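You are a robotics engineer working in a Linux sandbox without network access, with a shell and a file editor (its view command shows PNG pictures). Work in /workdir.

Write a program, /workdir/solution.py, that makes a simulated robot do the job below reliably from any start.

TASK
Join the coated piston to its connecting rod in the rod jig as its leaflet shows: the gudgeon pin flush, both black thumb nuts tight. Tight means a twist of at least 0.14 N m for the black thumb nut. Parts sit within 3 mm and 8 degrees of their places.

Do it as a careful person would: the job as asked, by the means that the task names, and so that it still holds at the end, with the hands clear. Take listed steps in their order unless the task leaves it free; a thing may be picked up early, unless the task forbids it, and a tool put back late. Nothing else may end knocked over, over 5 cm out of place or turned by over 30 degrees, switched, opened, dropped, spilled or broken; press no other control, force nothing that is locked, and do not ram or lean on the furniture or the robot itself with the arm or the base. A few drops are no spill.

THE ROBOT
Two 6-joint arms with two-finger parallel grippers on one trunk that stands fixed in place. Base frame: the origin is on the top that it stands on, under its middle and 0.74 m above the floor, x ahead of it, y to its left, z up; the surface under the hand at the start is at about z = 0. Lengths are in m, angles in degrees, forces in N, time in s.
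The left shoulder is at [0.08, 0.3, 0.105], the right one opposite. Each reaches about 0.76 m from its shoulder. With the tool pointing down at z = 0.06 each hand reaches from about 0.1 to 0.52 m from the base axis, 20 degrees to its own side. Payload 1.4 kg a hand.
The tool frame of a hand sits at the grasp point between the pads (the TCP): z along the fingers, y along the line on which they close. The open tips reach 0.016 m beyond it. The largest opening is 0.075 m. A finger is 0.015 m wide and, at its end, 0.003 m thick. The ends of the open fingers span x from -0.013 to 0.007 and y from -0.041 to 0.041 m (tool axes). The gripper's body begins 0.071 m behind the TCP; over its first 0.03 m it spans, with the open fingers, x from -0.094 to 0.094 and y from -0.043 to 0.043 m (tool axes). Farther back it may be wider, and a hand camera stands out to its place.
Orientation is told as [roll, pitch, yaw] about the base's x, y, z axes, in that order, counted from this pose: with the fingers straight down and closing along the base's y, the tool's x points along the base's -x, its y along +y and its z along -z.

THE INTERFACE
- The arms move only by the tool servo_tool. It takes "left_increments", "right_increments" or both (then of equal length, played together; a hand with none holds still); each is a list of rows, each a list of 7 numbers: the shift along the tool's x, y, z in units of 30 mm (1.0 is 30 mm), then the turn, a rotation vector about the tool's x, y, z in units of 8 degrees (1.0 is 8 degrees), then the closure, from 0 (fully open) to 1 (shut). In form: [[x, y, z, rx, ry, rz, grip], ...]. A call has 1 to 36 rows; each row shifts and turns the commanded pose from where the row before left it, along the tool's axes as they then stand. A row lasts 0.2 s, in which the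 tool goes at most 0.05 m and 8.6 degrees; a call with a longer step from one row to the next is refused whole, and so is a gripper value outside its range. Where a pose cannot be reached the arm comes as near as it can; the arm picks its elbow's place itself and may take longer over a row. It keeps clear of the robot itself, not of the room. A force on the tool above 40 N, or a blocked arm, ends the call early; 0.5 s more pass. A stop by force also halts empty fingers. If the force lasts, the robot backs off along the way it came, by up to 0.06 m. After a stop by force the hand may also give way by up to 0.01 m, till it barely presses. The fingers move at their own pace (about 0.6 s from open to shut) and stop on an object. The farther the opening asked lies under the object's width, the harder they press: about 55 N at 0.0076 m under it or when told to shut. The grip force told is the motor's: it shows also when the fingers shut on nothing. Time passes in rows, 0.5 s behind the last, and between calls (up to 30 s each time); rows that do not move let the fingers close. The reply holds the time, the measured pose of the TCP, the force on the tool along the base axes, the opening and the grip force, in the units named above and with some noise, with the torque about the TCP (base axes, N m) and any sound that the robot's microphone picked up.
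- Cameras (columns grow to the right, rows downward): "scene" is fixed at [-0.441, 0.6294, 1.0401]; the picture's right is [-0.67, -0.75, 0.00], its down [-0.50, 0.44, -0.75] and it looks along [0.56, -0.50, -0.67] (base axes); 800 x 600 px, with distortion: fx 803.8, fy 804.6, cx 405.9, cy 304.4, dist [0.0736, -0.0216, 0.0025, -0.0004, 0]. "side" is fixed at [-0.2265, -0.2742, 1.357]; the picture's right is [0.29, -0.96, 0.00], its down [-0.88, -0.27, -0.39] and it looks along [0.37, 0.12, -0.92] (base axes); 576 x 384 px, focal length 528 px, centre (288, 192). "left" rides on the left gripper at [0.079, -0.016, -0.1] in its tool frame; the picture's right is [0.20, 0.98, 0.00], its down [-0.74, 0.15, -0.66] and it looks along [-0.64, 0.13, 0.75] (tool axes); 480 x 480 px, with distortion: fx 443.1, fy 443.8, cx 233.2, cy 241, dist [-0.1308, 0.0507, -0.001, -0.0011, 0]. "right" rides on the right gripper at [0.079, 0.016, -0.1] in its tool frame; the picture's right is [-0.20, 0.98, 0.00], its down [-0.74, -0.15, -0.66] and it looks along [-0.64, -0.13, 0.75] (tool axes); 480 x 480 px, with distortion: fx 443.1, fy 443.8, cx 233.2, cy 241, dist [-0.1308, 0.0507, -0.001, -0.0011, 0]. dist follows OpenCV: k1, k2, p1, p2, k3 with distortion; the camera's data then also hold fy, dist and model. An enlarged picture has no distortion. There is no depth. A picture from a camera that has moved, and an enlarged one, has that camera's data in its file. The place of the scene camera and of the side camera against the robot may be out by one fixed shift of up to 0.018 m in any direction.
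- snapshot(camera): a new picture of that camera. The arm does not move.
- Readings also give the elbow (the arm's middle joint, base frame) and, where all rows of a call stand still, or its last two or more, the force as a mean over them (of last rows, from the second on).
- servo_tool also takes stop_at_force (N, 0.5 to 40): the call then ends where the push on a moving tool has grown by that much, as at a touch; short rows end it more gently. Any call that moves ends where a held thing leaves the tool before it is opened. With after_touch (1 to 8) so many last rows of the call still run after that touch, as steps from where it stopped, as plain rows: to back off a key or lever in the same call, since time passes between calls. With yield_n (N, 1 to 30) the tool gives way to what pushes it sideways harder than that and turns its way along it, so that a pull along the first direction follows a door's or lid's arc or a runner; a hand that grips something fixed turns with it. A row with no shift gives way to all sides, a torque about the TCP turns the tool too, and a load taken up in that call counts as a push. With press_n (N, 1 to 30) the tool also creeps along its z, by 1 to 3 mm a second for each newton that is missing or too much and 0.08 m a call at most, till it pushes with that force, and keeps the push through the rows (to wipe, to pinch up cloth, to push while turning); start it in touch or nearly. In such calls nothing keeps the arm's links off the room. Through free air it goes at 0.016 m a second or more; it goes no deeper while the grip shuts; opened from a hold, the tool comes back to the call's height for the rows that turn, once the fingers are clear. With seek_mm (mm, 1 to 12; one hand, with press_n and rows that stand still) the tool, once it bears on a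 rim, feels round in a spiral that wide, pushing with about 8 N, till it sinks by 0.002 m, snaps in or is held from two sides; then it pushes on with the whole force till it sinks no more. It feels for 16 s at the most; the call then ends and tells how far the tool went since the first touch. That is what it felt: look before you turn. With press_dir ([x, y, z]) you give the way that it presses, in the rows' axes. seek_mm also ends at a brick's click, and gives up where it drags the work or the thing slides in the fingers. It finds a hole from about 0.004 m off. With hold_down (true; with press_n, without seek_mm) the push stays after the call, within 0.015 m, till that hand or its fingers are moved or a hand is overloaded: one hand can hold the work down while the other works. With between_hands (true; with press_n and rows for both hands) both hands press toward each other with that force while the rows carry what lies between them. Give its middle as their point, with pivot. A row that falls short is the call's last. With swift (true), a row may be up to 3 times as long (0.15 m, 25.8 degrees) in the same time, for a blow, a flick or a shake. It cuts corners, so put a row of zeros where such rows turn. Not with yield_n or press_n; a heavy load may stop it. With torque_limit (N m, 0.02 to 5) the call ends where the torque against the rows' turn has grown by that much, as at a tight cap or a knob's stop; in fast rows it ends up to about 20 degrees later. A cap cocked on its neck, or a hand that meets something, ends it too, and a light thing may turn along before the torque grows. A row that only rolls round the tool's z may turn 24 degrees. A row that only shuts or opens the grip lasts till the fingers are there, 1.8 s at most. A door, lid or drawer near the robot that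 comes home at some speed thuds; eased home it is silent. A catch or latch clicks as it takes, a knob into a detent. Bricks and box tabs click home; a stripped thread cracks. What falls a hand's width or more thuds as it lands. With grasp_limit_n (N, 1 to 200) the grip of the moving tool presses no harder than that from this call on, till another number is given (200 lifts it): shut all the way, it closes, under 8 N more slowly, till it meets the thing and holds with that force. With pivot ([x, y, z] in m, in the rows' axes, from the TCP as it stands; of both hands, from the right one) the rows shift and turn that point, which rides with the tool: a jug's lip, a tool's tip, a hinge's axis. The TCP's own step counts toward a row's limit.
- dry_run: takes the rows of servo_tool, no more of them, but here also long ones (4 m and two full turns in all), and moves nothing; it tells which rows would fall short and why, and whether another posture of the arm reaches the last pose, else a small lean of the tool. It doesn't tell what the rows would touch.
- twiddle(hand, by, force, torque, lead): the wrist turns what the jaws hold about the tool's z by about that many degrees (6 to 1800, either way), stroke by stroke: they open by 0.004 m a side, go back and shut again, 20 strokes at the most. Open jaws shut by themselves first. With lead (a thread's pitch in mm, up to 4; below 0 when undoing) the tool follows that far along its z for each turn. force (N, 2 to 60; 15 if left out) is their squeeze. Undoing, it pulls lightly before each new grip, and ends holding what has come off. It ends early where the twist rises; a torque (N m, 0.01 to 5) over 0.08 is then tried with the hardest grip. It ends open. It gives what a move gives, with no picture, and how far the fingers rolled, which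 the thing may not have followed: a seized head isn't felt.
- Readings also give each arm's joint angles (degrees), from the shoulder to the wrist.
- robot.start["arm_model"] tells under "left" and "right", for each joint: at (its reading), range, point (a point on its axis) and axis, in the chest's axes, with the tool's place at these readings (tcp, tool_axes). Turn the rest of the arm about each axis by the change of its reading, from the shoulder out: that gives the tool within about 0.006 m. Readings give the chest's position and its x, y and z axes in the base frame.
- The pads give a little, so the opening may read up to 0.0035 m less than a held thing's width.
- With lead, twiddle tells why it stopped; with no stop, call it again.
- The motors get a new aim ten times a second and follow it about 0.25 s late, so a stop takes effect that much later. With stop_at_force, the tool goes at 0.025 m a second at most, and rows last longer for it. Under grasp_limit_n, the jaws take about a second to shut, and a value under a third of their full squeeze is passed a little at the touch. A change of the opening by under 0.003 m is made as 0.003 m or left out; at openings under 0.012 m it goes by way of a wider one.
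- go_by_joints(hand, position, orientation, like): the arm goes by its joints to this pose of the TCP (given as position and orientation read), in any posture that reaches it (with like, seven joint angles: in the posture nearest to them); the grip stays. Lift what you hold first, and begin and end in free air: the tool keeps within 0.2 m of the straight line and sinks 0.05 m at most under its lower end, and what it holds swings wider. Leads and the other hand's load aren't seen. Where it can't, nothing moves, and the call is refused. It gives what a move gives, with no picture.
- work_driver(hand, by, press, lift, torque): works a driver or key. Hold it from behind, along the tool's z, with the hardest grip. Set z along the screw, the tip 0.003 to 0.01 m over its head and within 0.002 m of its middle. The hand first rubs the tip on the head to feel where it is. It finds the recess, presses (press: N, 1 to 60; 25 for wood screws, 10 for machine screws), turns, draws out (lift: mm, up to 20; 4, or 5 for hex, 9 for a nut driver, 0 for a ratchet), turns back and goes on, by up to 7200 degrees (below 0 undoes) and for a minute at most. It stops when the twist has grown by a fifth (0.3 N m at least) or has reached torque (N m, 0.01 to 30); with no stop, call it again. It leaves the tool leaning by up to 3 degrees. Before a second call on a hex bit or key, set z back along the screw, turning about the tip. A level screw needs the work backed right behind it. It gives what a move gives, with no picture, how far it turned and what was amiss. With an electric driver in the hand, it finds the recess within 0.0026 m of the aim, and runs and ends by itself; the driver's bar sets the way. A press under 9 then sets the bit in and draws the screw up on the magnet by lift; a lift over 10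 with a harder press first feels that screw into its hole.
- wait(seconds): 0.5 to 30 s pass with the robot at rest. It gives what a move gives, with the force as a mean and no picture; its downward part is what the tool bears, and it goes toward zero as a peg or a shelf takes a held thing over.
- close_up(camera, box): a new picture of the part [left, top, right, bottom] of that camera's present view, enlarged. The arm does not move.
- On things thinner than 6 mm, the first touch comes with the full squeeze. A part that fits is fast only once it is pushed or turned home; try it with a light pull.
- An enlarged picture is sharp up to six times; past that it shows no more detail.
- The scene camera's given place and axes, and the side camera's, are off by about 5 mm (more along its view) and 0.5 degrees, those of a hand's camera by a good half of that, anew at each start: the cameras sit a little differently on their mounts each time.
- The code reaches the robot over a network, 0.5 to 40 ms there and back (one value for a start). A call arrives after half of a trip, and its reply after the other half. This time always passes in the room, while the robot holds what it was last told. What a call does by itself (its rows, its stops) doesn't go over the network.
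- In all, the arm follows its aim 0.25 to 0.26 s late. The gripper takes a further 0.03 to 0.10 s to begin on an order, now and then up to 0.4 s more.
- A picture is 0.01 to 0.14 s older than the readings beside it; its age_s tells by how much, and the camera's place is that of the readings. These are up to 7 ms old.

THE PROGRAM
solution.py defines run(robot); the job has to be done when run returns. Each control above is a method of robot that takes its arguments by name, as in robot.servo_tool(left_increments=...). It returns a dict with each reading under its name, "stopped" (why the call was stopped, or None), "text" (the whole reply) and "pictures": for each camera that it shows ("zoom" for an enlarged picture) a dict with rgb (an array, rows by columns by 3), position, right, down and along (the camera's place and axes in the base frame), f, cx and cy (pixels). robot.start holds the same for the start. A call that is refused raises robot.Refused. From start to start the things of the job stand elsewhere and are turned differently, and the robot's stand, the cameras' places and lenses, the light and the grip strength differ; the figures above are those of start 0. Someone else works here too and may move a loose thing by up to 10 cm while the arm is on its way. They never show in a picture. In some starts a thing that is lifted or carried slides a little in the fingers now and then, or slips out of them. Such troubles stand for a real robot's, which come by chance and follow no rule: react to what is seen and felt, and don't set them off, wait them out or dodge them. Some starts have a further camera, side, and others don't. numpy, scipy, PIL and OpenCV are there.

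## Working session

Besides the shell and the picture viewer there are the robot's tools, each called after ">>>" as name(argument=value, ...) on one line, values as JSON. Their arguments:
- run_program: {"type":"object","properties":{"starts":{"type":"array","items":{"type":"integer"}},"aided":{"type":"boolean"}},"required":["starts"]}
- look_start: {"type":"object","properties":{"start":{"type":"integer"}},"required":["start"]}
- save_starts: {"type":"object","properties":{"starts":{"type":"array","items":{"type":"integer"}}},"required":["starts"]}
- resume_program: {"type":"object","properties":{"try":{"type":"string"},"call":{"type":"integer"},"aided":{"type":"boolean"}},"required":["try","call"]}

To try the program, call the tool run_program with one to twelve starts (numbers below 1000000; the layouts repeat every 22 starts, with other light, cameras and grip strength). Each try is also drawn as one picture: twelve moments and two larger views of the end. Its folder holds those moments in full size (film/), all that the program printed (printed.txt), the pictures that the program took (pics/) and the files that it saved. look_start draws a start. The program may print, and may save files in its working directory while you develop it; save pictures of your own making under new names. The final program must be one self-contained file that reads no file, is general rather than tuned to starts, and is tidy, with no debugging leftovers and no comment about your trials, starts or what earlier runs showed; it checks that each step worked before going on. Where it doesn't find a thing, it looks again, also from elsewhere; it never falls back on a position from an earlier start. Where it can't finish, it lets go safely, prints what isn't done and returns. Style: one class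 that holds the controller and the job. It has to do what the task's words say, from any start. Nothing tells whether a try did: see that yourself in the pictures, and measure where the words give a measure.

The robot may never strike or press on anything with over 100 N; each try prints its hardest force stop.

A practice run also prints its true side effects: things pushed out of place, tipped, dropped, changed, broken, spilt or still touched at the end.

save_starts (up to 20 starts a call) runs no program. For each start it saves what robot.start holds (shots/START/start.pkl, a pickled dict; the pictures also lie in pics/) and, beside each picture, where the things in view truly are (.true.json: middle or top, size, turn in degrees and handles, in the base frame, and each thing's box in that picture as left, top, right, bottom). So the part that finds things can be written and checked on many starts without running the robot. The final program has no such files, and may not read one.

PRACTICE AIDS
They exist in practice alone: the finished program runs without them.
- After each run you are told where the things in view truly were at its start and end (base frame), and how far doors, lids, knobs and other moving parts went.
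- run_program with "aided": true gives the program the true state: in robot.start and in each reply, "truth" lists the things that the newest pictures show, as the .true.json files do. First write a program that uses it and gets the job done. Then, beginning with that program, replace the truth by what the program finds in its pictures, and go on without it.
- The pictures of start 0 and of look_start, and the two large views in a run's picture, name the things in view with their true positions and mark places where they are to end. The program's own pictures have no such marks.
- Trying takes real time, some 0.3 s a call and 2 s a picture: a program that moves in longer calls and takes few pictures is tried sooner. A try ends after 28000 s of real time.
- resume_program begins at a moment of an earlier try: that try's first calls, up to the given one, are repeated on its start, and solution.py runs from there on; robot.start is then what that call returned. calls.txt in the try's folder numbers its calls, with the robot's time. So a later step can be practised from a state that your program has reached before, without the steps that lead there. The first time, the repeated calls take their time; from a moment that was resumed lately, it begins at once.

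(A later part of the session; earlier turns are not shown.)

>>> run_program(starts=[14,15,16,17,18,19,1,3,4,5,6,7])

```text
start 14: the program ran to its end; ended at 3308 s after 2053 calls; force stops 0; side effects: none; picture: runs/028_start14/film.png
truly, at the start (base frame, m): 
truly, at the end (base frame, m): crown guard middle [0.344, -0.11, 0.016], turned -23.0 degrees; coated piston middle [0.344, -0.11, 0.034], turned 180.0 degrees; connecting rod middle [0.344, -0.11, 0.086], turned -179.0 degrees; gudgeon pin middle [0.344, -0.109, 0.04], turned -179.0 degrees; bearing shell middle [0.344, -0.11, 0.103], turned -179.0 degrees; shell keeper middle [0.344, -0.111, 0.112], turned 1.0 degrees; bearing shell middle [0.344, -0.111, 0.123], turned -179.0 degrees; rod cap middle [0.344, -0.11, 0.125], turned 1.0 degrees; black thumb nut middle [0.372, -0.11, 0.14], turned 108.0 degrees; black thumb nut middle [0.316, -0.11, 0.14], turned -57.0 degrees; wide bright piston middle [0.327, 0.285, 0.023], turned 10.0 degrees; narrow bright piston middle [0.245, 0.285, 0.02], turned -20.0 degrees; narrow bright piston middle [0.327, 0.38, 0.02], turned -130.0 degrees; wide bright piston middle [0.245, 0.38, 0.023], turned -65.0 degrees; ribbed parts rest middle [0.265, -0.31, 0.005], turned -90.0 degrees; steel piston pin middle [0.322, -0.58, 0.167], turned 0.0 degrees
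At the gudgeon pin: the gudgeon pin did not go home.
At the gudgeon pin: the pin has slid in the fingers.
At the near nut: the nut has slid in the fingers.
At the near nut: the right hand found no way.
At the near nut: the nut did not stay where it was put.
At the near nut: the near nut has jammed.
At the near nut: the near nut did not get tight.
The piston is on its rod: the pin is flush and both nuts are tight.
cpu 677

start 15: the program ran to its end; ended at 499 s after 325 calls; force stops 0; side effects: rod piston is still touched; picture: runs/028_start15/film.png
truly, at the start (base frame, m): 
truly, at the end (base frame, m): 
At the piston: the piston has jammed.
At the piston: the right hand found no way.
At the piston: the right hand found no way.
At the piston: the right hand found no way.
At the piston: the right hand found no way.
At the piston: the right hand found no way.
In letting go: the right hand found no way.
In letting go: the right hand found no way.
In letting go: the right hand found no way.
In letting go: the right hand found no way.
In letting go: the right hand found no way.
In letting go: the right hand found no way.
Not done: piston, rod, gudgeon pin, lower shell, journal, upper shell, cap, near nut, far nut.
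cpu 110

start 16: the program ran to its end; ended at 2320 s after 1421 calls; force stops 0; side effects: none; picture: runs/028_start16/film.png
truly, at the start (base frame, m): 
truly, at the end (base frame, m): crown guard middle [0.345, -0.21, 0.016], turned -45.0 degrees; coated piston middle [0.344, -0.21, 0.034], turned -1.0 degrees; connecting rod middle [0.344, -0.21, 0.086], turned 180.0 degrees; gudgeon pin middle [0.344, -0.208, 0.04], turned 0.0 degrees; bearing shell middle [0.344, -0.209, 0.103], turned 0.0 degrees; shell keeper middle [0.344, -0.209, 0.112], turned 0.0 degrees; bearing shell middle [0.345, -0.21, 0.123], turned 180.0 degrees; rod cap middle [0.344, -0.21, 0.125], turned 180.0 degrees; black thumb nut middle [0.316, -0.21, 0.14], turned 91.0 degrees; black thumb nut middle [0.372, -0.21, 0.14], turned 51.0 degrees; wide bright piston middle [0.245, 0.28, 0.023], turned -65.0 degrees; narrow bright piston middle [0.327, 0.28, 0.02], turned -130.0 degrees; wide bright piston middle [0.327, 0.185, 0.023], turned 10.0 degrees; narrow bright piston middle [0.245, 0.185, 0.02], turned -20.0 degrees; ribbed parts rest middle [0.26, -0.421, 0.005], turned -93.0 degrees; marking pallet middle [0.345, 0.46, 0.045], turned -90.0 degrees
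At the far nut: the nut is not between the fingers.
The piston is on its rod: the pin is flush and both nuts are tight.
cpu 378

start 17: the program ran to its end; ended at 1787 s after 918 calls; force stops 0; side effects: none; picture: runs/028_start17/film.png
truly, at the start (base frame, m): 
truly, at the end (base frame, m): crown guard middle [0.295, -0.061, 0.016], turned -97.0 degrees; coated piston middle [0.295, -0.061, 0.034], turned 0.0 degrees; connecting rod middle [0.295, -0.061, 0.086], turned -180.0 degrees; gudgeon pin middle [0.295, -0.061, 0.04], turned 0.0 degrees; bearing shell middle [0.39, -0.343, 0.01], turned 47.0 degrees; shell keeper middle [0.225, -0.017, 0.024], turned -24.0 degrees; bearing shell middle [0.309, 0.077, 0.01], turned 116.0 degrees; rod cap middle [0.429, 0.019, 0.011], turned -1.0 degrees; black thumb nut middle [0.363, -0.203, 0.01], turned -175.0 degrees; black thumb nut middle [0.406, -0.105, 0.01], turned -82.0 degrees; wide bright piston middle [0.277, 0.335, 0.023], turned 10.0 degrees; steel piston pin middle [0.346, -0.53, 0.167], turned 0.0 degrees; steel piston pin middle [0.272, -0.53, 0.167], turned 0.0 degrees; narrow bright piston middle [0.195, 0.335, 0.02], turned -20.0 degrees; grey pin tray middle [0.29, -0.55, 0.143], turned 0.0 degrees; narrow bright piston middle [0.277, 0.43, 0.02], turned -130.0 degrees
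At the rod: the rod is not in the hand.
At the lower shell: the shell is not in the hand.
At the lower shell: the shell is not where it was.
At the lower shell: the hand was held up on its way to the shell.
At the lower shell: the hand was held up on its way to the shell.
At the lower shell: the shell is not in the hand.
At the lower shell: no way was found to take the lower shell.
Not done: lower shell, journal, upper shell, cap, near nut, far nut, gudgeon pin.
cpu 577

start 18: the program ran to its end; ended at 1462 s after 851 calls; force stops 0; side effects: none; picture: runs/028_start18/film.png
truly, at the start (base frame, m): 
truly, at the end (base frame, m): 
At the lower shell: the shell is not in the hand.
At the lower shell: the hand was held up on its way to the shell.
At the lower shell: the hand was held up on its way to the shell.
At the lower shell: the shell is not in the hand.
At the lower shell: the hand was held up on its way to the shell.
At the lower shell: the hand was held up on its way to the shell.
Not done: lower shell, journal, upper shell, cap, near nut, far nut, gudgeon pin.
cpu 353

start 19: the program ran to its end; ended at 2137 s after 1295 calls; force stops 0; side effects: none; picture: runs/028_start19/film.png
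truly, at the start (base frame, m): 
truly, at the end (base frame, m): crown guard middle [0.295, -0.11, 0.016], turned -70.0 degrees; coated piston middle [0.295, -0.11, 0.034], turned 180.0 degrees; connecting rod middle [0.295, -0.11, 0.086], turned 180.0 degrees; gudgeon pin middle [0.295, -0.109, 0.04], turned 180.0 degrees; bearing shell middle [0.296, -0.11, 0.103], turned 0.0 degrees; shell keeper middle [0.296, -0.11, 0.112], turned 0.0 degrees; bearing shell middle [0.296, -0.11, 0.123], turned -180.0 degrees; rod cap middle [0.296, -0.11, 0.125], turned -180.0 degrees; black thumb nut middle [0.324, -0.11, 0.139], turned 167.0 degrees; black thumb nut middle [0.268, -0.11, 0.14], turned 118.0 degrees; wide bright piston middle [0.277, 0.285, 0.023], turned 10.0 degrees; narrow bright piston middle [0.195, 0.285, 0.02], turned -20.0 degrees; mask plate middle [0.407, 0.322, 0.013], turned -90.0 degrees; ribbed parts rest middle [0.215, -0.31, 0.005], turned -90.0 degrees; wide bright piston middle [0.195, 0.38, 0.023], turned -65.0 degrees; steel piston pin middle [0.346, -0.58, 0.167], turned 0.0 degrees
The piston is on its rod: the pin is flush and both nuts are tight.
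cpu 366

start 1: the program ran to its end; ended at 2806 s after 1890 calls; force stops 0; side effects: none; picture: runs/028_start1/film.png
truly, at the start (base frame, m): 
truly, at the end (base frame, m): crown guard middle [0.294, -0.06, 0.016], turned 62.0 degrees; coated piston middle [0.294, -0.059, 0.034], turned 180.0 degrees; connecting rod middle [0.295, -0.059, 0.086], turned 180.0 degrees; gudgeon pin middle [0.294, -0.059, 0.04], turned -1.0 degrees; bearing shell middle [0.295, -0.059, 0.103], turned 0.0 degrees; shell keeper middle [0.295, -0.059, 0.112], turned 180.0 degrees; bearing shell middle [0.296, -0.059, 0.123], turned -180.0 degrees; rod cap middle [0.295, -0.06, 0.125], turned 0.0 degrees; black thumb nut middle [0.324, -0.06, 0.139], turned -159.0 degrees; black thumb nut middle [0.268, -0.06, 0.14], turned 134.0 degrees; wide bright piston middle [0.277, 0.335, 0.023], turned 10.0 degrees; steel piston pin middle [0.272, -0.53, 0.167], turned 0.0 degrees; steel piston pin middle [0.346, -0.53, 0.167], turned 0.0 degrees; narrow bright piston middle [0.195, 0.335, 0.02], turned -20.0 degrees; narrow bright piston middle [0.277, 0.43, 0.02], turned -130.0 degrees; ribbed parts rest middle [0.215, -0.26, 0.005], turned -90.0 degrees
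At the piston: the piston has jammed.
The piston is on its rod: the pin is flush and both nuts are tight.
cpu 427

start 3: the program ran to its end; ended at 2349 s after 1369 calls; force stops 0; side effects: none; picture: runs/028_start3/film.png
truly, at the start (base frame, m): 
truly, at the end (base frame, m): crown guard middle [0.345, -0.11, 0.016], turned 121.0 degrees; coated piston middle [0.345, -0.11, 0.034], turned 0.0 degrees; connecting rod middle [0.344, -0.11, 0.086], turned -180.0 degrees; gudgeon pin middle [0.345, -0.109, 0.04], turned 1.0 degrees; bearing shell middle [0.344, -0.111, 0.103], turned -180.0 degrees; shell keeper middle [0.344, -0.111, 0.112], turned 0.0 degrees; bearing shell middle [0.344, -0.11, 0.123], turned -180.0 degrees; rod cap middle [0.344, -0.11, 0.125], turned 0.0 degrees; black thumb nut middle [0.372, -0.11, 0.14], turned -114.0 degrees; black thumb nut middle [0.316, -0.11, 0.139], turned -150.0 degrees; wide bright piston middle [0.327, 0.285, 0.023], turned 10.0 degrees; narrow bright piston middle [0.245, 0.285, 0.02], turned -20.0 degrees; wide bright piston middle [0.245, 0.38, 0.023], turned -65.0 degrees; narrow bright piston middle [0.327, 0.38, 0.02], turned -130.0 degrees; ribbed parts rest middle [0.265, -0.31, 0.005], turned -90.0 degrees; steel piston pin middle [0.322, -0.58, 0.167], turned 0.0 degrees
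At the piston: the piston is not where it was.
At the upper shell: the shell has slid in the fingers.
At the near nut: the near nut has jammed.
The piston is on its rod: the pin is flush and both nuts are tight.
cpu 401

start 4: the program ran to its end; ended at 2456 s after 1476 calls; force stops 0; side effects: none; picture: runs/028_start4/film.png
truly, at the start (base frame, m): 
truly, at the end (base frame, m): crown guard middle [0.294, -0.06, 0.016], turned -49.0 degrees; coated piston middle [0.294, -0.06, 0.034], turned 180.0 degrees; connecting rod middle [0.295, -0.06, 0.086], turned 180.0 degrees; gudgeon pin middle [0.293, -0.061, 0.04], turned 0.0 degrees; bearing shell middle [0.296, -0.06, 0.103], turned 0.0 degrees; shell keeper middle [0.296, -0.06, 0.112], turned 180.0 degrees; bearing shell middle [0.297, -0.06, 0.123], turned 180.0 degrees; rod cap middle [0.296, -0.06, 0.125], turned 0.0 degrees; black thumb nut middle [0.118, -0.107, 0.009], turned 92.0 degrees; black thumb nut middle [0.269, -0.06, 0.141], turned 171.0 degrees; wide bright piston middle [0.277, 0.335, 0.023], turned 10.0 degrees; steel piston pin middle [0.272, -0.53, 0.167], turned 0.0 degrees; steel piston pin middle [0.346, -0.53, 0.167], turned 0.0 degrees; narrow bright piston middle [0.195, 0.335, 0.02], turned -20.0 degrees; narrow bright piston middle [0.277, 0.43, 0.02], turned -130.0 degrees; ribbed parts rest middle [0.215, -0.26, 0.005], turned -90.0 degrees
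At the far nut: the nut is not between the fingers.
At the far nut: the hand was held up on its way to the nut.
At the far nut: the hand was held up on its way to the nut.
At the far nut: the hand was held up on its way to the nut.
At the far nut: the nut did not stay where it was put.
At the far nut: the right hand found no way.
Not done: far nut, near nut, gudgeon pin.
cpu 462

start 5: the program ran to its end; ended at 3294 s after 1975 calls; force stops 0; side effects: none; picture: runs/028_start5/film.png
truly, at the start (base frame, m): 
truly, at the end (base frame, m): crown guard middle [0.345, -0.21, 0.016], turned -139.0 degrees; coated piston middle [0.345, -0.21, 0.034], turned -1.0 degrees; connecting rod middle [0.345, -0.21, 0.086], turned 180.0 degrees; gudgeon pin middle [0.345, -0.209, 0.04], turned 0.0 degrees; bearing shell middle [0.346, -0.21, 0.103], turned 180.0 degrees; shell keeper middle [0.346, -0.211, 0.112], turned 180.0 degrees; bearing shell middle [0.346, -0.21, 0.123], turned 0.0 degrees; rod cap middle [0.345, -0.21, 0.125], turned 179.0 degrees; black thumb nut middle [0.374, -0.21, 0.139], turned -64.0 degrees; black thumb nut middle [0.318, -0.21, 0.14], turned -174.0 degrees; narrow bright piston middle [0.327, 0.28, 0.02], turned -130.0 degrees; wide bright piston middle [0.245, 0.28, 0.023], turned -65.0 degrees; wide bright piston middle [0.327, 0.185, 0.023], turned 10.0 degrees; narrow bright piston middle [0.245, 0.185, 0.02], turned -20.0 degrees; ribbed parts rest middle [0.265, -0.41, 0.005], turned -90.0 degrees; marking pallet middle [0.345, 0.46, 0.045], turned -90.0 degrees
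At the cup: the cup is not where it was.
At the rod: the rod did not go in.
At the far nut: the far nut has jammed.
At the far nut: the far nut has jammed.
At the gudgeon pin: the gudgeon pin does not sit right.
The piston is on its rod: the pin is flush and both nuts are tight.
cpu 509

start 6: the program ran to its end; ended at 2336 s after 1427 calls; force stops 0; side effects: none; picture: runs/028_start6/film.png
truly, at the start (base frame, m): 
truly, at the end (base frame, m): crown guard middle [0.295, -0.06, 0.016], turned 164.0 degrees; coated piston middle [0.296, -0.06, 0.034], turned 0.0 degrees; connecting rod middle [0.295, -0.06, 0.086], turned -180.0 degrees; gudgeon pin middle [0.296, -0.059, 0.04], turned -180.0 degrees; bearing shell middle [0.294, -0.06, 0.103], turned 0.0 degrees; shell keeper middle [0.294, -0.06, 0.112], turned -180.0 degrees; bearing shell middle [0.294, -0.06, 0.123], turned -179.0 degrees; rod cap middle [0.294, -0.06, 0.125], turned -179.0 degrees; black thumb nut middle [0.266, -0.06, 0.139], turned 50.0 degrees; black thumb nut middle [0.322, -0.06, 0.14], turned 73.0 degrees; wide bright piston middle [0.277, 0.335, 0.023], turned 10.0 degrees; steel piston pin middle [0.272, -0.53, 0.167], turned 0.0 degrees; steel piston pin middle [0.346, -0.53, 0.167], turned 0.0 degrees; narrow bright piston middle [0.195, 0.335, 0.02], turned -20.0 degrees; ribbed parts rest middle [0.215, -0.26, 0.005], turned -90.0 degrees; narrow bright piston middle [0.277, 0.43, 0.02], turned -130.0 degrees
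At the near nut: the nut is not between the fingers.
The piston is on its rod: the pin is flush and both nuts are tight.
cpu 373

start 7: the program ran to its end; ended at 1518 s after 691 calls; force stops 0; side effects: none; picture: runs/028_start7/film.png
truly, at the start (base frame, m): 
truly, at the end (base frame, m): 
At the gudgeon pin: the pin is not in the hand.
At the gudgeon pin: the pin is not where it was.
At the gudgeon pin: a pin was not found.
At the gudgeon pin: a pin was not found.
At the gudgeon pin: the pin is not where it was.
At the gudgeon pin: the pin is not in the hand.
Not done: gudgeon pin, lower shell, journal, upper shell, cap, near nut, far nut.
cpu 296
```

```bash
cd /workdir
cp -r src src_ctx10; cat src/i_hands.py
```

```text
    # ------------------------------------------------------------ choosing a hold

    def ease(self, hand, tools):
        """How readily an arm takes some poses: above the table, far from its joints' ends, with the fingers pointing
        down, and unlike those with which the present step has gone wrong."""
        margins = self.margin(hand, backward(self.arms[hand].base, tools))
        ratings = 0.2 * np.minimum(margins, 15) - np.arccos(-tools[..., 2, 2].clip(-1, 1))
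        for failed in self.arms[hand].failures:
            ratings -= np.sum(tools[..., :3, :3] * failed[:3, :3], axis=(-1, -2)) > 1 + 2 * np.cos(15 * DEG)
        lowest = (tools[..., 2, :3] @ HAND_CORNERS[hand].T).min(-1) + tools[..., 2, 3]
        return np.where((margins > 2) & (lowest > 0), ratings, -np.inf)

    def rate(self, hand, tools, stop, opening, obstacles, least):
        """How well a hand gets to each of some poses at a stop and away, either backing off or by the stop's move."""
        ways = [tools] + [way for share in (1, 0.5, 0.2) for way in (frame(share * stop.move) @ tools, backed(tools, share * stop.back))]
        ratings, room = self.ease(hand, np.array(ways)).min(0), np.full(len(tools), np.inf)
        for way in ways:
            left = np.isfinite(ratings) & (room > least)
            if left.any():
                joints = backward(self.arms[hand].base, way[left])
                room[left] = np.minimum(room[left], self.clearance(hand, joints, obstacles, opening, close=True))
        return np.where(room > least, ratings + np.minimum(0.65 * room / MM, 4), -np.inf)

    def best_hold(self, hand, part, holds, stops, obstacles, beaten):
        """Of some holds on a part, the best with which a hand gets to each stop and away again, or None.

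        A stop is a pose of the part, the move that it leaves by, how far the empty hand backs off, the fingers' gap to
        the part and the room that they need. Each hold is first rated as if nothing were in the way, and checked only
        when that puts it ahead."""
        alike = KINDS[part.kind].alike
        tools = np.array([stop.pose @ alike @ holds.tools[:, None] for stop in stops])
        ratings, checked = self.ease(hand, tools) + 4, np.zeros(tools.shape[:3], bool)
        while True:
            totals = holds.merits + ratings.max(2).sum(0)
            best = np.argmax(totals)
            if totals[best] <= beaten:
                return None
            turns = ratings[:, best].argmax(1)
            pending = [k for k, turn in enumerate(turns) if not checked[k, best, turn]]
            if not pending:
                return Record(hand=hand, part=part, stops=stops, rating=totals[best], width=holds.widths[best],
                              tools=alike[turns] @ holds.tools[best])
            k = pending[-1]
            hopes = holds.merits[:, None] + ratings[k] + np.delete(ratings, k, axis=0).max(2).sum(0)[:, None]
            hopes[checked[k]] = -np.inf
            batch = np.argsort(-hopes, axis=None)[:100]
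            batch = np.unravel_index(batch[hopes.flat[batch] > beaten - 1e-9], hopes.shape)
            opening = holds.widths[batch[0]].max() + 2 * stops[k].gap
            ratings[k][batch] = self.rate(hand, tools[k][batch], stops[k], opening, obstacles, stops[k].room)
            checked[k][batch] = True

    def surroundings(self, *without):
        """For each hand, what it has to keep from, but for some parts, while the other one is parked."""
        return {hand: self.obstacles(hand, 7 * MM, without, arm_bodies(other, self.arms[other].base, PARKED, WIDEST))
                for hand, other in OTHER.items()}

    def choose(self, part, holds, courses, surroundings):
        """The best hand and hold for a part, on the best of some courses of stops, or None."""
        best = None
        for hand, stops in product(HANDS, courses):
            best = self.best_hold(hand, part, holds, stops, surroundings[hand], best.rating if best else 0) or best
        return best

    def seat(self, step, gap=0.0, mate=None):
        """Where a step's part has to go, or a gap short of that, going by where one of its mates is."""
        mate = self.placed[mate or step.gates[-1].mate]
        guide = self.placed.get(GUIDES.get(mate.kind), mate)
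        axes = guide.pose @ inverse(guide.place)
        return frame(mate.pose[:3, 3] - carry(axes, mate.place[:3, 3])) @ axes @ frame(step.way * gap) @ step.place

    def table_stop(self, pose):
        return Record(pose=pose, move=EZ * LIFT, back=BACK_OFF, gap=PICK_GAP, room=ROOMS[0], step=None)

    def jig_stop(self, step, gap):
        pose = self.seat(step, gap)
        move = self.seat(step, step.run)[:3, 3] - pose[:3, 3]
        return Record(pose=pose, move=move, back=step.back, gap=RELEASE_GAP, room=ROOMS[0], step=step)

    def plan(self, part, start, goals, surroundings):
        """The best hand, hold and way to take a part from one stop to any of some in the jig, or None."""
        return self.choose(part, setting_grasps(part.kind), [[start, goal] for goal in goals], surroundings)

    def free_poses(self, part, rests):
        """Poses in which a part could lie on a free spot of the table, the roomier and more central ones rather first."""
        cells = self.table_cells()
        bodies = [*self.room.values(), *self.trunk(), *self.things(part)]
        room = distance_field(body_points(bodies, 4 * MM), 0.1)(cells + 5 * MM * EZ) - part.shape.radius
        merits = np.minimum(room, 0.04) - 0.2 * np.linalg.norm(cells - [0.26, -0.04, 0], axis=1)
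        while rests and (room > 0.012).any():
            spot = cells[np.argmax(np.where(room > 0.012, merits + self.rng.normal(0, 0.015, len(cells)), -np.inf))]
            yield on_table(part.shape, turned(EZ, self.rng.uniform(0, 360)) @ rests[self.rng.integers(len(rests))], spot)

    def plan_leg(self, part, start, poses, surroundings):
        """The best plan for moving a part to one of some poses on the table, or None. It tips the last of the way itself."""
        courses = [[start, self.table_stop(tipped(part.kind, pose, [part.pose], LEAN))] for pose in poses]
        return self.choose(part, grasps(part.kind, True), courses, surroundings)

    def plan_relay(self, part, start, goals):
        """A plan to put a part down where it can be taken to a goal from; failing that, in another turn, or at all."""
        kind, surroundings, options = KINDS[part.kind], self.surroundings(part), []
        poses = list(islice(self.free_poses(part, kind.rests * len(kind.rare) + kind.rare), 120))
        for pose in poses:
            onward = self.plan(part, self.table_stop(pose), goals, surroundings)
            leg = onward and self.plan_leg(part, start, [pose], surroundings)
            options += [(leg.rating + 2 * onward.rating, len(options), leg)] if leg else []
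            if len(options) > 4:
                break
        if options:
            return max(options)[2]
        others = [pose for pose in poses if nearest_up(part.kind, [part.pose], pose)[2] < 0.7]
        return self.plan_leg(part, start, others[:40], surroundings) or self.plan_leg(part, start, poses[:20], surroundings)

    def open_up(self, part, holds, stops):
        """The best plan for getting to one of some stops, or None.

        Loose parts that are in the way are moved aside first. Where it is tight even so, the stops ask for less room."""
        courses = [[stop] for stop in stops]
        for room in ROOMS:
            for stop in stops:
                stop.room = room
            for _ in range(4):
                others = [each for each in self.loose() if each is not part and not self.in_jig(each)]
                free = self.choose(part, holds, courses, self.surroundings(part, *others))
                plan = free and self.choose(part, holds, courses, self.surroundings(part))
                if not free or (plan and plan.rating > free.rating - 2.5) or not self.move_aside(others, free):
                    break
            if plan:
                return plan
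        return None

    def move_aside(self, parts, plan):
        """Moves that one of some parts away which lies nearest to the hand in a plan; tells whether there was a way to."""
        stop, errand = plan.stops[0], self.errand
        tools = [frame(share * stop.move) @ stop.pose @ plan.tools[0] for share in (0, 1)]
        distances = cKDTree(body_points([body for tool in tools for body in hand_bodies(tool, plan.width)], 6 * MM)).query
        part = min(parts, key=lambda each: distances(carry(each.pose, each.shape.points))[0].min())
        for rests in (KINDS[part.kind].rests, KINDS[part.kind].rare):
            poses = (pose for pose in islice(self.free_poses(part, rests), 200) if distances(pose[:3, 3])[0] > 0.1)
            leg = self.plan_leg(part, self.table_stop(part.pose), islice(poses, 12), self.surroundings(part))
            if leg:
                self.pick(leg)
                self.put_down(leg.hand, leg.stops[1].pose)
                self.errand = errand
                return True
        return False

    # ------------------------------------------------------------ taking a part and putting it down

    def go(self, hand, tool):
        joints = backward(self.arms[hand].base, tool)
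        if self.margin(hand, joints) < -1 or not self.travel(hand, joints):
            raise Trouble('the %s hand found no way' % hand)

    def look_at(self, camera, part, others=()):
        middle = carry(part.pose, part.shape.middle)
        return self.look(camera, [*others, part], middle, 2 * part.shape.radius + 0.05)[-1]

    def pick(self, plan):
        """Takes a part as planned, watching it on the way in, and lifts it."""
        hand, part, grasp, arm = plan.hand, plan.part, plan.tools[0], self.arms[plan.hand]
        self.errand = plan
        self.park(OTHER[hand])
        self.set_grip(hand, plan.width + 2 * PICK_GAP)
        self.go(hand, backed(part.pose @ grasp, BACK_OFF))
        self.unsettle(part, [2, 2, 0], [0, 0, 3])
        for length in (BACK_OFF, 18 * MM, 0):
            goal = backed(part.pose @ grasp, length)
            if length < BACK_OFF:
                self.shift(hand, backed(goal, 3 * MM * (length == 0)))
                self.settle(hand, goal, goal[:3, 3], spread(1.0 if length == 0 else 2.0, 1.2), length > 0)
            if not self.look_at(hand, part) and length:
                raise Trouble('the %s is not where it was' % part.kind)
        self.settle(hand, part.pose @ grasp, self.tool(hand)[:3, 3], spread(0.7, 0.8), False)
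        if np.linalg.norm((part.pose @ grasp - self.tool(hand))[:3, 3]) > 4 * MM:
            raise Trouble('the hand was held up on its way to the %s' % part.kind)
        self.set_grip(hand, 0, grasp_limit_n=KINDS[part.kind].squeeze)
        hold = inverse(self.tool(hand)) @ part.pose
        pinched = carry(hold, grasp[:3, 3])
        upright = rotation(np.cross(hold[:3, :3] @ grasp[:3, 1], EY))
        hold = frame(pinched * [1, 0, 1], upright) @ frame(-pinched) @ hold
        arm.load, arm.hold, arm.width, arm.misses = part, hold @ grasp @ inverse(plan.tools[1]), plan.width, 0
        self.note(self.readings)
        self.unsettle(part, [1.5, 0.7, 1.5], [1.5, 3, 1.5], self.tool(hand)[:3, :3], anew=True)
        self.check_grip(hand)
        self.shift(hand, frame(plan.stops[0].move) @ self.tool(hand))
        self.check_grip(hand)
        self.look_at(hand, part)

    def holds(self, hand):
        return -4.5 * MM < self.arms[hand].opening - self.arms[hand].width < 3 * MM

    def check_grip(self, hand):
        if not self.holds(hand):
            raise Trouble('the %s is not in the hand' % self.arms[hand].load.kind)

    def check_hold(self, hand, step):
        """Checks that a part which has slid in the fingers can still be set in."""
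        arm = self.arms[hand]
        if np.abs(pose_twist(arm.hold @ self.errand.tools[1]) / spread(2.5, 5)).max() > 1:
            obstacles, stop = self.surroundings(arm.load)[hand], self.jig_stop(step, step.drop)
            tools = self.aim(hand, step, step.drop)[None]
            if self.rate(hand, tools, stop, arm.width + 2 * RELEASE_GAP, obstacles, 0.6 * MM)[0] == -np.inf:
                raise Trouble('the %s has slid in the fingers' % arm.load.kind)

    def carry_to(self, hand, pose):
        """Takes the held part through the air to a pose; it may slide in the fingers on the way."""
        arm = self.arms[hand]
        self.go(hand, pose @ inverse(arm.hold))
        self.check_grip(hand)
        self.unsettle(arm.load, [1, 0.2, 1], [0.5, 2, 0.5], self.tool(hand)[:3, :3])
        self.look_at(hand, arm.load)

    def release(self, hand, back=BACK_OFF):
        """Lets go of the load and backs off."""
        arm, part = self.arms[hand], self.arms[hand].load
        self.set_grip(hand, max(arm.width, arm.opening) + 2 * RELEASE_GAP)
        arm.load = None
        self.unsettle(part, [1, 1, 2], 2, anew=True)
        self.shift(hand, backed(self.tool(hand), back), 3 * MM, False)

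    def put_down(self, hand, pose):
        arm, part = self.arms[hand], self.arms[hand].load
        self.carry_to(hand, frame(EZ * LIFT) @ pose)
        for height in (12 * MM, 4 * MM):
            self.shift(hand, frame(EZ * height) @ pose @ inverse(arm.hold))
        self.settle(hand, pose @ inverse(arm.hold), pose[:3, 3], spread((3, 3, 0.8), 1.5), False, 8)
        self.release(hand)
        pose = tipped(part.kind, part.pose, KINDS[part.kind].rests + KINDS[part.kind].rare, 2 * LEAN)
        self.found(part, pose, carry(pose, part.shape.middle) + EZ)
        if not self.look_at(hand, part):
            raise Trouble('the %s did not stay where it was put' % part.kind)

    def lay_down(self, hand):
        """Puts the held part back where it lay, or else on a free spot, as gently as its hold allows."""
        arm, part, home = self.arms[hand], self.arms[hand].load, self.errand.stops[0].pose
        kind, obstacles, held = KINDS[part.kind], self.surroundings(part)[hand], [frame(axes=part.pose[:3, :3])]
        options = [(kind.rests, 0), (kind.rests, 5), (kind.rare, 0), (kind.rests, 15), (held, 0)]
        spots = (frame(EZ * height * MM) @ pose for rests, height in options for pose in islice(self.free_poses(part, rests), 40))
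        for pose in chain([] if self.in_jig(part, home) else [home], spots):
            poses = pose @ kind.alike
            ratings = self.rate(hand, poses @ inverse(arm.hold), self.table_stop(pose), arm.width + 2 * RELEASE_GAP, obstacles, MM)
            if np.isfinite(ratings).any():
                return self.put_down(hand, poses[np.argmax(ratings)])
        raise Trouble('no spot was found for the %s' % part.kind)

    # ------------------------------------------------------------ bringing a part to its place

    def aim(self, hand, step, gap, mate=None):
        """The tool's pose that has the held part a gap short of its place."""
        return self.seat(step, gap, mate) @ inverse(self.arms[hand].hold)
< truncated lines 253-344 >
...MM), nudge)
                tolerance = slack * gate.fit if gap < level + 4 * MM else loose
                if not self.advance(hand, *goal, tolerance, free, self.inward(step), force * (not free)):
                    force += SHOVE
                    self.settle(hand, *self.steer(hand, step, gate, gap + HOVER, nudge), gate.fit, False, 8)
            self.follow(hand, not free)

    def thread(self, hand, step, gate, free):
        """Lines the held part up at a gate and leads it through; where it lands on the rim, tries again a little aside."""
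        part = self.arms[hand].load
        for nudge in NUDGES:
            self.line_up(hand, step, gate, gate.contact + HOVER, free, nudge=nudge)
            if self.gap(part, step, gate) > gate.contact + 3 * HOVER:
                break
            for force in [0] if free else [0, 2 * SHOVE]:
                goal = self.steer(hand, step, gate, gate.contact - 2 * ENTERED, nudge)
                self.advance(hand, *goal, 1.4 * gate.fit, False, self.inward(step), force)
                self.follow(hand, True)
                if self.gap(part, step, gate) < gate.contact - ENTERED:
                    return
            self.check_hold(hand, step)
        raise Trouble('the %s did not go in' % step.name)

    def approach(self, hand, step, gate, free):
        """Brings the held part near a gate, and sights it there from two sides."""
        self.watch_gate(hand, step, gate)
        if self.gap(self.arms[hand].load, step, gate) > gate.contact + 4 * HOVER:
            self.line_up(hand, step, gate, gate.contact + 3 * HOVER, free, 2.5)
        self.watch_gate(hand, step, gate)
        self.check_hold(hand, step)

    def set_in(self, hand, step):
        """Leads the held part through its gates and lets it go."""
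        part = self.arms[hand].load
        for gate in step.gates:
            self.approach(hand, step, gate, gate is step.gates[0])
            self.thread(hand, step, gate, gate is step.gates[0])
        self.line_up(hand, step, gate, step.drop, False, 2)
        if self.gap(part, step, gate) > step.drop + 2 * HOVER:
            raise Trouble('the %s did not go home' % step.name)
        if GUIDES.get(part.kind) == 'rod':
            self.line_up(hand, step, CENTRING, step.drop, False)
        self.release(hand, step.back)
        self.jostle_mates(0.8)
        if step.way[2]:
            part.pose = frame(EZ * (THREAD_START * (part.kind == 'nut') - self.gap(part, step, gate))) @ part.pose

    def sits(self, part, step, gap=0.0):
        """Tells whether a part is in its place, or a gap short of it, as far as is known."""
        limits = np.where(step.gates[-1].fit > 5 * DEG, np.pi, spread(2, 4))
        return np.abs(self.scales(limits) @ gap_at(part.pose[:3, 3], part.pose, self.seat(step, gap))).max() < 1

    def confirm(self, part, step):
        """Checks that a part sits in its place; in doubt, from other sides too."""
        if not (self.watch(part) and self.sits(part, step)) and not (self.inspect(part, step.gates[-1]) and self.sits(part, step)):
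            raise Trouble('the %s does not sit right' % step.name)
        part.place, self.placed[step.name], spot = step.place, part, part.pose[:3, 3]
        self.jostle(part, 0)
        part.pose[:3, 3] = spot
        self.watch(part)

    # ------------------------------------------------------------ the pin

    def push(self, hand, part, step, stance, beyond):
        """Drives the pin before the fingertips, from a little behind it to a little beyond its place."""
        gap, force, way = self.gap(part, step, PUSH_GATE), SHOVE, self.inward(step)
        for _ in range(20):
            self.watch(self.placed['piston'])
            tips = self.tool(hand) @ inverse(stance)
            level = (self.seat(step)[:3, 3] - tips[:3, 3]) @ way
            if level < PUSH_GATE.fit[1] - beyond or force > HARDEST_SHOVE:
                break
            free = level > gap + 6 * MM
            goal = self.seat(step, gap + 2 * MM if free else max(level - 4 * MM, -beyond))
            if not self.advance(hand, goal @ stance, tips[:3, 3], PUSH_GATE.fit * (1 + (level > 5 * MM)), free, way, force * (not free)):
                force += SHOVE
            gap = min(gap, (self.seat(step)[:3, 3] - (self.tool(hand) @ inverse(stance))[:3, 3]) @ way + beyond)
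            part.pose = self.seat(step, gap)
            self.jostle_mates()

    def push_home(self, part, ways):
        """Pushes the pin in, from whichever side it stands out, till it is flush."""
        beyond, last = 0, None
        for _ in range(6):
            if not (self.watch(part) or self.inspect(part, PUSH_GATE)):
                raise Trouble('the pin was lost from sight')
            gap, step = max(((self.gap(part, step, PUSH_GATE), step) for step in ways), key=lambda each: each[0])
            if gap < FLUSH:
                return
            beyond, last = min(beyond + gap, 2.5 * MM) if step is last else 0, step
            stop = self.jig_stop(step, 3 * MM)
            stop.move, stop.back, stop.gap = stop.move * (gap + 0.012) / step.run, 0, 0
            plan = self.open_up(part, pushes(), [stop])
            if not plan:
                break
            hand, tools = plan.hand, [self.seat(step, level) @ plan.tools[0] for level in (0, gap + 0.012)]
            self.park(OTHER[hand])
            self.go(hand, backed(tools[1], 0.02))
            self.set_grip(hand, PUSH_OPENING)
            self.shift(hand, tools[1])
            self.post_watcher(hand, tools, part, self.seat(step, 2 * MM), PUSH_GATE)
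            self.push(hand, part, step, plan.tools[0], beyond)
            self.shift(hand, tools[1], 3 * MM, False)
            self.unsettle(part, [0.5, 1.5, 0.5], 1, self.jig.pose[:3, :3], anew=True)
        raise Trouble('the pin could not be pushed flush')

    # ------------------------------------------------------------ the nuts

    def plan_stroke(self, part, step):
        """The hand with the longest stroke for a nut on its stud, and the tool's poses along it in the axes of the nut's seat."""
        options, rolls = [], np.array([turned(EZ, -angle) for angle in range(0, 360, 6)])
        for hand, obstacles in self.surroundings(part).items():
            for grasp, merit in zip(NUT_GRASPS.tools, NUT_GRASPS.merits):
                stop = Record(move=EZ * (THREAD_START + 3 * MM), back=0)
                free = np.isfinite(self.rate(hand, self.seat(step) @ rolls @ grasp, stop, NUT_OPENING, obstacles, MM))
                for first in np.flatnonzero(free & ~np.roll(free, 1)):
                    count = np.argmin(np.roll(free, -first))
                    options.append((count + 4 * merit, hand, np.roll(rolls, -first, axis=0)[1:count - 1] @ grasp))
        options = [option for option in options if len(option[2]) > 5]
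        if not options:
            raise Trouble('the %s cannot be turned' % step.name)
        return max(options, key=lambda option: option[0])[1:]

    def turn_nut(self, hand, tools):
        """Takes a nut, turns it through the tool's poses and lets go; tells whether it got tight on the way."""
        arm = self.arms[hand]
        self.set_grip(hand, 0, grasp_limit_n=NUT_SQUEEZE)
        held = abs(arm.opening - 19 * MM) < 3 * MM
        tight = held and not self.glide(hand, backward(arm.base, tools[1:]), False, torque_limit=TIGHT)
        tight = tight and 'torque' in str(self.readings['stopped']) and abs(arm.opening - 19 * MM) < 3 * MM
        self.set_grip(hand, NUT_OPENING)
        if not held:
            raise Trouble('the nut is not between the fingers')
        return tight

    def screw_down(self, part, step):
        """Turns a nut down its stud till it is seated and has stopped two strokes in a row by its twist.

        Each stroke is aimed between the stud and the stud's place in the jig, which keeps the rod upright."""
        hand, stroke = self.plan_stroke(part, step)
        arm, gate, lifted, stops = self.arms[hand], step.gates[0], frame(EZ * 3 * MM), 0
        tools = self.seat(step, self.gap(part, step, gate)) @ stroke
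        self.park(OTHER[hand])
        self.set_grip(hand, NUT_OPENING)
        self.go(hand, lifted @ tools[np.argmax(np.abs(tools[:, :3, 1] @ self.jig.pose[:3, 1]))])
        self.post_watcher(hand, tools[::3], part, part.pose, gate)
        for _ in range(STROKES):
            here = np.argmax(tools[:, :3, 0] @ self.tool(hand)[:3, 0])
            self.glide(hand, backward(arm.base, np.r_[lifted @ tools[here:0:-1], tools[:1]]))
            self.jostle_mates()
            self.unsettle(part, [0.3, 0.3, 0.6], 0.5)
            self.watch(part)
            gap = self.gap(part, step, gate)
            if not self.entered(part, step):
                break
            seat = self.seat(step, gap, 'jig')
            seat[:3, 3] += (self.seat(step, gap) - seat)[:3, 3] * [0.5, 0.5, 1]
            tools = seat @ stroke
            self.settle(hand, tools[0], carry(seat, part.shape.middle), spread(1.2, 1.5), False, 8)
            stops = stops + 1 if self.turn_nut(hand, tools) and gap < 1.5 * MM else 0
            if stops == 2:
                return self.shift(hand, lifted @ self.tool(hand), 3 * MM, False)
        raise Trouble('the %s did not get tight' % step.name)

    # ------------------------------------------------------------ the steps

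    def loose(self, kind=None):
        return [part for part in self.parts if kind in (None, part.kind) and part.place is None and part.pose is not None]

    def plan_pick(self, parts, goals):
        """A plan to take one of some parts to a goal, or else by way of the table, or None."""
        plans = [self.plan(part, self.table_stop(part.pose), goals, self.surroundings(part)) for part in parts]
        for part in parts:
            start = self.table_stop(part.pose)
            if not any(plans) and self.open_up(part, grasps(part.kind, True), [start]):
                plans = [self.plan(part, start, goals, self.surroundings(part)) or self.plan_relay(part, start, goals)]
        return max(filter(None, plans), key=lambda plan: plan.rating, default=None)

    def fetch(self, ways):
        """Takes a part for a step in a hold that it can be set in with; one that lies in the jig comes first."""
        kind, goals = ways[0].kind, [self.jig_stop(step, step.drop) for step in ways]
        if any(part.kind == kind for part in self.missing()):
            raise Trouble('a %s was not found' % kind)
        parts = [part for part in self.loose(kind) if self.in_jig(part)] or self.loose(kind)
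        if self.open_up(parts[0], setting_grasps(kind), goals):
            for plan in islice(iter(lambda: self.plan_pick(parts, goals), None), 4):
                self.pick(plan)
                if plan.stops[1].step:
                    return plan
                self.put_down(plan.hand, plan.stops[1].pose)
        raise Trouble('no way was found to take the %s' % ways[0].name)

    def in_jig(self, part, pose=None):
        x, y, z = carry(inverse(self.jig.pose) @ (part.pose if pose is None else pose), part.shape.middle)
        return abs(x) < 0.045 and abs(y) < 0.03 + 0.05 * (z > 0.035)

    def entered(self, part, step):
        """Tells whether a part is in its place, or, if it is the pin or a nut, on its way there."""
        gap = self.gap(part, step, step.gates[-1])
        if part.kind == 'nut':
            return gap < STUD_GATE.contact and np.linalg.norm(part.pose[:3, 3] - self.seat(step, max(gap, 0))[:3, 3]) < 4 * MM
        return self.sits(part, step, np.clip(gap, 0, 40 * MM) * (part.kind == 'pin'))

    def attempt(self, ways):
        begun = [(part, step) for part, step in product(self.loose(ways[0].kind), ways) if self.entered(part, step)]
        if begun:
            part, step = begun[0]
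            self.errand = Record(part=part, stops=[], tools=[])
        else:
            plan = self.fetch(ways)
            part, step = plan.part, plan.stops[1].step
            self.carry_to(plan.hand, self.seat(step, step.run))
            self.set_in(plan.hand, step)
        if part.kind == 'pin':
            self.push_home(part, ways)
        if part.kind == 'nut':
            self.screw_down(part, step)
        self.confirm(part, step)

    def empty_hands(self):
        """Puts back what a hand still holds, and parks both."""
        for hand, arm in self.arms.items():
            if arm.load and self.holds(hand):
                step = self.errand.stops[1].step
                if step and self.in_jig(arm.load):
                    out = self.seat(step, step.run) - self.seat(step, self.gap(arm.load, step, step.gates[-1]))
                    self.shift(hand, frame(out[:3, 3]) @ self.tool(hand), 3 * MM, False)
                self.lay_down(hand)
            elif arm.load:
                self.release(hand)
            elif self.clearance(hand, self.joints(hand)[None], self.obstacles(hand), arm.opening)[0] < 5 * MM:
                self.shift(hand, backed(self.tool(hand), BACK_OFF), 3 * MM, False)
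        for hand in HANDS:
            self.park(hand)

    def shows_at(self, part, pose, step):
        """Tells whether a part can be seen at about some pose in the jig; if not, it counts as missing."""
        part.pose = pose
        self.unsettle(part, 2, 3, anew=True)
        if not self.inspect(part, step.gates[-1]):
            part.pose = None
        for hand in HANDS:
            self.park(hand)
        return part.pose is not None

    def regroup(self, ways):
        """After a mishap: empties the hands and finds the part that was being handled anew.

        It is looked for where it was last, then on the table, and then in its place, into which it may have fallen."""
        self.empty_hands()
        errand = self.errand
        if not errand or errand.part.place is not None:
            return self.recover()
        for stop, tool in zip(errand.stops, errand.tools):
            self.arms[errand.hand].failures.append(stop.pose @ tool)
        part, last = errand.part, errand.last if errand.part.pose is None else errand.part.pose
        self.errand = Record(part=part, last=last, stops=[], tools=[])
        inside, part.pose = self.in_jig(part, last), None
        if not (inside and self.shows_at(part, last, ways[0])):
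            self.recover(last[:3, 3])
        if inside and part.pose is None and part.kind != 'pin':
            self.shows_at(part, self.seat(ways[0]), ways[0])

    def do(self, ways):
        """Carries out a step, starting afresh where something goes wrong; tells whether it is done."""
        self.errand = None
        for arm in self.arms.values():
            arm.failures = []
        for attempt in range(ATTEMPTS):
            try:
                if attempt:
                    self.regroup(ways)
                self.attempt(ways)
                return True
            except self.mishaps as trouble:
                print('At the %s: %s.' % (ways[0].name, trouble))
        return False
```

```bash
cd /workdir && sed -n 253,345p src/i_hands.py; cat src/j_job.py
```

```text
    def gap(self, part, step, gate):
        """How far a part is short of its place."""
        seat = self.seat(step, 0, gate.mate)
        return (carry(part.pose, gate.point) - carry(seat, gate.point)) @ seat[:3, :3] @ step.place[:3, :3].T @ step.way

    def post_watcher(self, hand, tools, part, pose, gate):
        """Brings the other hand's camera to where it adds most to what is known of how a part stands to a gate.

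        The part will be at a pose then and the hand at the first of some poses, all of which the camera keeps clear of."""
        arm, other = self.arms[hand], OTHER[hand]
        worker = [arm_bodies(hand, arm.base, joints, arm.opening) for joints in backward(arm.base, np.array([*tools, self.tool(hand)]))
                  if np.isfinite(joints).all()]
        shown, mates = (part.shape, pose), [(each.shape, each.pose) for each in self.placed.values()]
        middle, point, scales = carry(pose, part.shape.middle), carry(pose, gate.point), self.scales(gate.fit)
        effects = self.thing_effects(part, point) - self.thing_effects(self.placed[gate.mate], point)
        known = np.linalg.inv(effects @ self.doubt @ effects.T + np.diag(0.2 * gate.fit ** 2))

        def cost(joints):
            view = imagined_view((forward(self.arms[other].base, joints) @ self.arms[other].mount)[:3, 3], middle,
                                 2 * part.shape.radius + 0.05)
            left = blur(view, [shown], worker[0] + mates, point) + blur(view, mates, worker[0] + [shown], point)
            return np.trace(scales @ np.linalg.inv(known + np.linalg.inv(left)) @ scales.T)

        options = self.viewpoints(other, middle, (0.19, 0.3), (0, 55), 8000, sum(worker, [shown]))[:120]
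        return any(self.travel(other, joints) for joints in sorted(options, key=cost)[:4])

    def watch_gate(self, hand, step, gate):
        final = self.aim(hand, step, step.drop)
        tools = [self.aim(hand, step, gate.contact + HOVER), final, backed(final, step.back)]
        self.post_watcher(hand, tools, self.arms[hand].load, self.seat(step, gate.contact + HOVER), gate)
        self.follow(hand, False)

    def watch(self, part, cameras=HANDS):
        """Sights a part and those that are in place; tells whether a camera found it, or None if none could show it."""
        others = [each for each in self.placed.values() if each is not self.jig and each is not part]
        found = [self.look_at(camera, part, others) for camera in cameras]
        return max((each for each in found if each is not None), default=None)

    def inspect(self, part, gate):
        """Sights a part in the jig with both hands, each from where it sees most."""
        for hand in HANDS:
            self.post_watcher(hand, [], part, part.pose, gate)
        return self.watch(part)

    def jostle_mates(self, kept=0.95):
        for mate in self.placed.values():
            if mate is not self.jig:
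                self.jostle(mate, kept)

    def follow(self, hand, touching):
        """Sights the held part and its mates again; where they may have touched, all of them may have moved."""
        arm, part = self.arms[hand], self.arms[hand].load
        self.unsettle(part, np.array([0.1, 0.03, 0.1]) * (1 + 2 * touching), 0.15 + 0.3 * touching, self.tool(hand)[:3, :3])
        if touching:
            self.jostle_mates()
        self.check_grip(hand)
        found = self.watch(part, [hand, OTHER[hand]])
        arm.misses = 0 if found else arm.misses + (found is not None)
        if arm.misses > 2:
            raise Trouble('the %s was lost from sight' % part.kind)

    def steer(self, hand, step, gate, gap, nudge=np.zeros(3)):
        """The tool's goal for a gap, nudged aside where the fit is close, and where the gate's point is now."""
        aside = self.jig.pose[:3, :3] @ (nudge * gate.fit[:3] * (gate.fit[:3] < 0.75 * MM))
        return frame(aside) @ self.aim(hand, step, gap, gate.mate), carry(self.arms[hand].load.pose, gate.point)

    def inward(self, step):
        return -self.jig.pose[:3, :3] @ step.way

    def line_up(self, hand, step, gate, level, free, slack=1.0, nudge=np.zeros(3)):
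        """Brings the held part to a level, its gap short of its place, and lines it up there as well as the arm can.

        Where a part sticks that is no longer in free air, it is eased off, lined up and pushed on harder."""
        def off(gap, tolerance):
            return np.linalg.norm(self.error(hand, *self.steer(hand, step, gate, gap, nudge), tolerance))

        part, force, tries = self.arms[hand].load, SHOVE, 0
        loose = np.maximum(gate.fit, spread(1.2, 1.2)) if free else 2 * gate.fit
        for _ in range(25):
            gap = self.gap(part, step, gate)
            tries += abs(gap - level) < HOVER
            if off(level, slack * gate.fit) < 1.4 or tries > (7 if free else 3) or force > HARDEST_SHOVE:
                return
            if (gap < gate.contact or not free) and off(gap, np.maximum(2 * loose, spread(5, 5))) > 1:
                raise Trouble('the %s has jammed' % step.name)
            if free and off(gap, loose) > 2.5 and gap > level + 3 * MM:
                self.settle(hand, *self.steer(hand, step, gate, gap), loose)
            elif free and gap > level + 6 * MM:
                self.shift(hand, self.aim(hand, step, max(gap - 0.03, level + 0.3 * (gap - level)), gate.mate), 3 * MM)
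            else:
                goal = self.steer(hand, step, gate, max(level, gap - 4 * MM), nudge)
                tolerance = slack * gate.fit if gap < level + 4 * MM else loose
                if not self.advance(hand, *goal, tolerance, free, self.inward(step), force * (not free)):

    def go_over(self, ways):
        """Looks again at a step that is done, and mends it if later work has disturbed it; tells whether it holds."""
        part = self.placed.pop(ways[0].name)
        self.jostle(part, 0.5)
        part.place = None
        self.inspect(part, ways[0].gates[-1])
        return self.do(ways)

    def let_go(self):
        for _ in range(ATTEMPTS):
            try:
                return self.empty_hands()
            except self.mishaps as trouble:
                print('In letting go: %s.' % trouble)

    def run(self):
        """Carries out the leaflet's steps in order, then goes over the first nut and the pin once more."""
        steps = {ways[0].name: ways for ways in STEPS}
        tasks = [(self.do, ways) for ways in STEPS] + [(self.go_over, steps[name]) for name in ('near nut', 'gudgeon pin')]
        try:
            self.survey()
            while tasks and tasks[0][0](tasks[0][1]):
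                tasks.pop(0)
        except self.mishaps as trouble:
            print('Giving up: %s.' % trouble)
        self.let_go()
        left = dict.fromkeys(ways[0].name for _, ways in tasks)
        print('Not done: %s.' % ', '.join(left) if left else 'The piston is on its rod: the pin is flush and both nuts are tight.')
```

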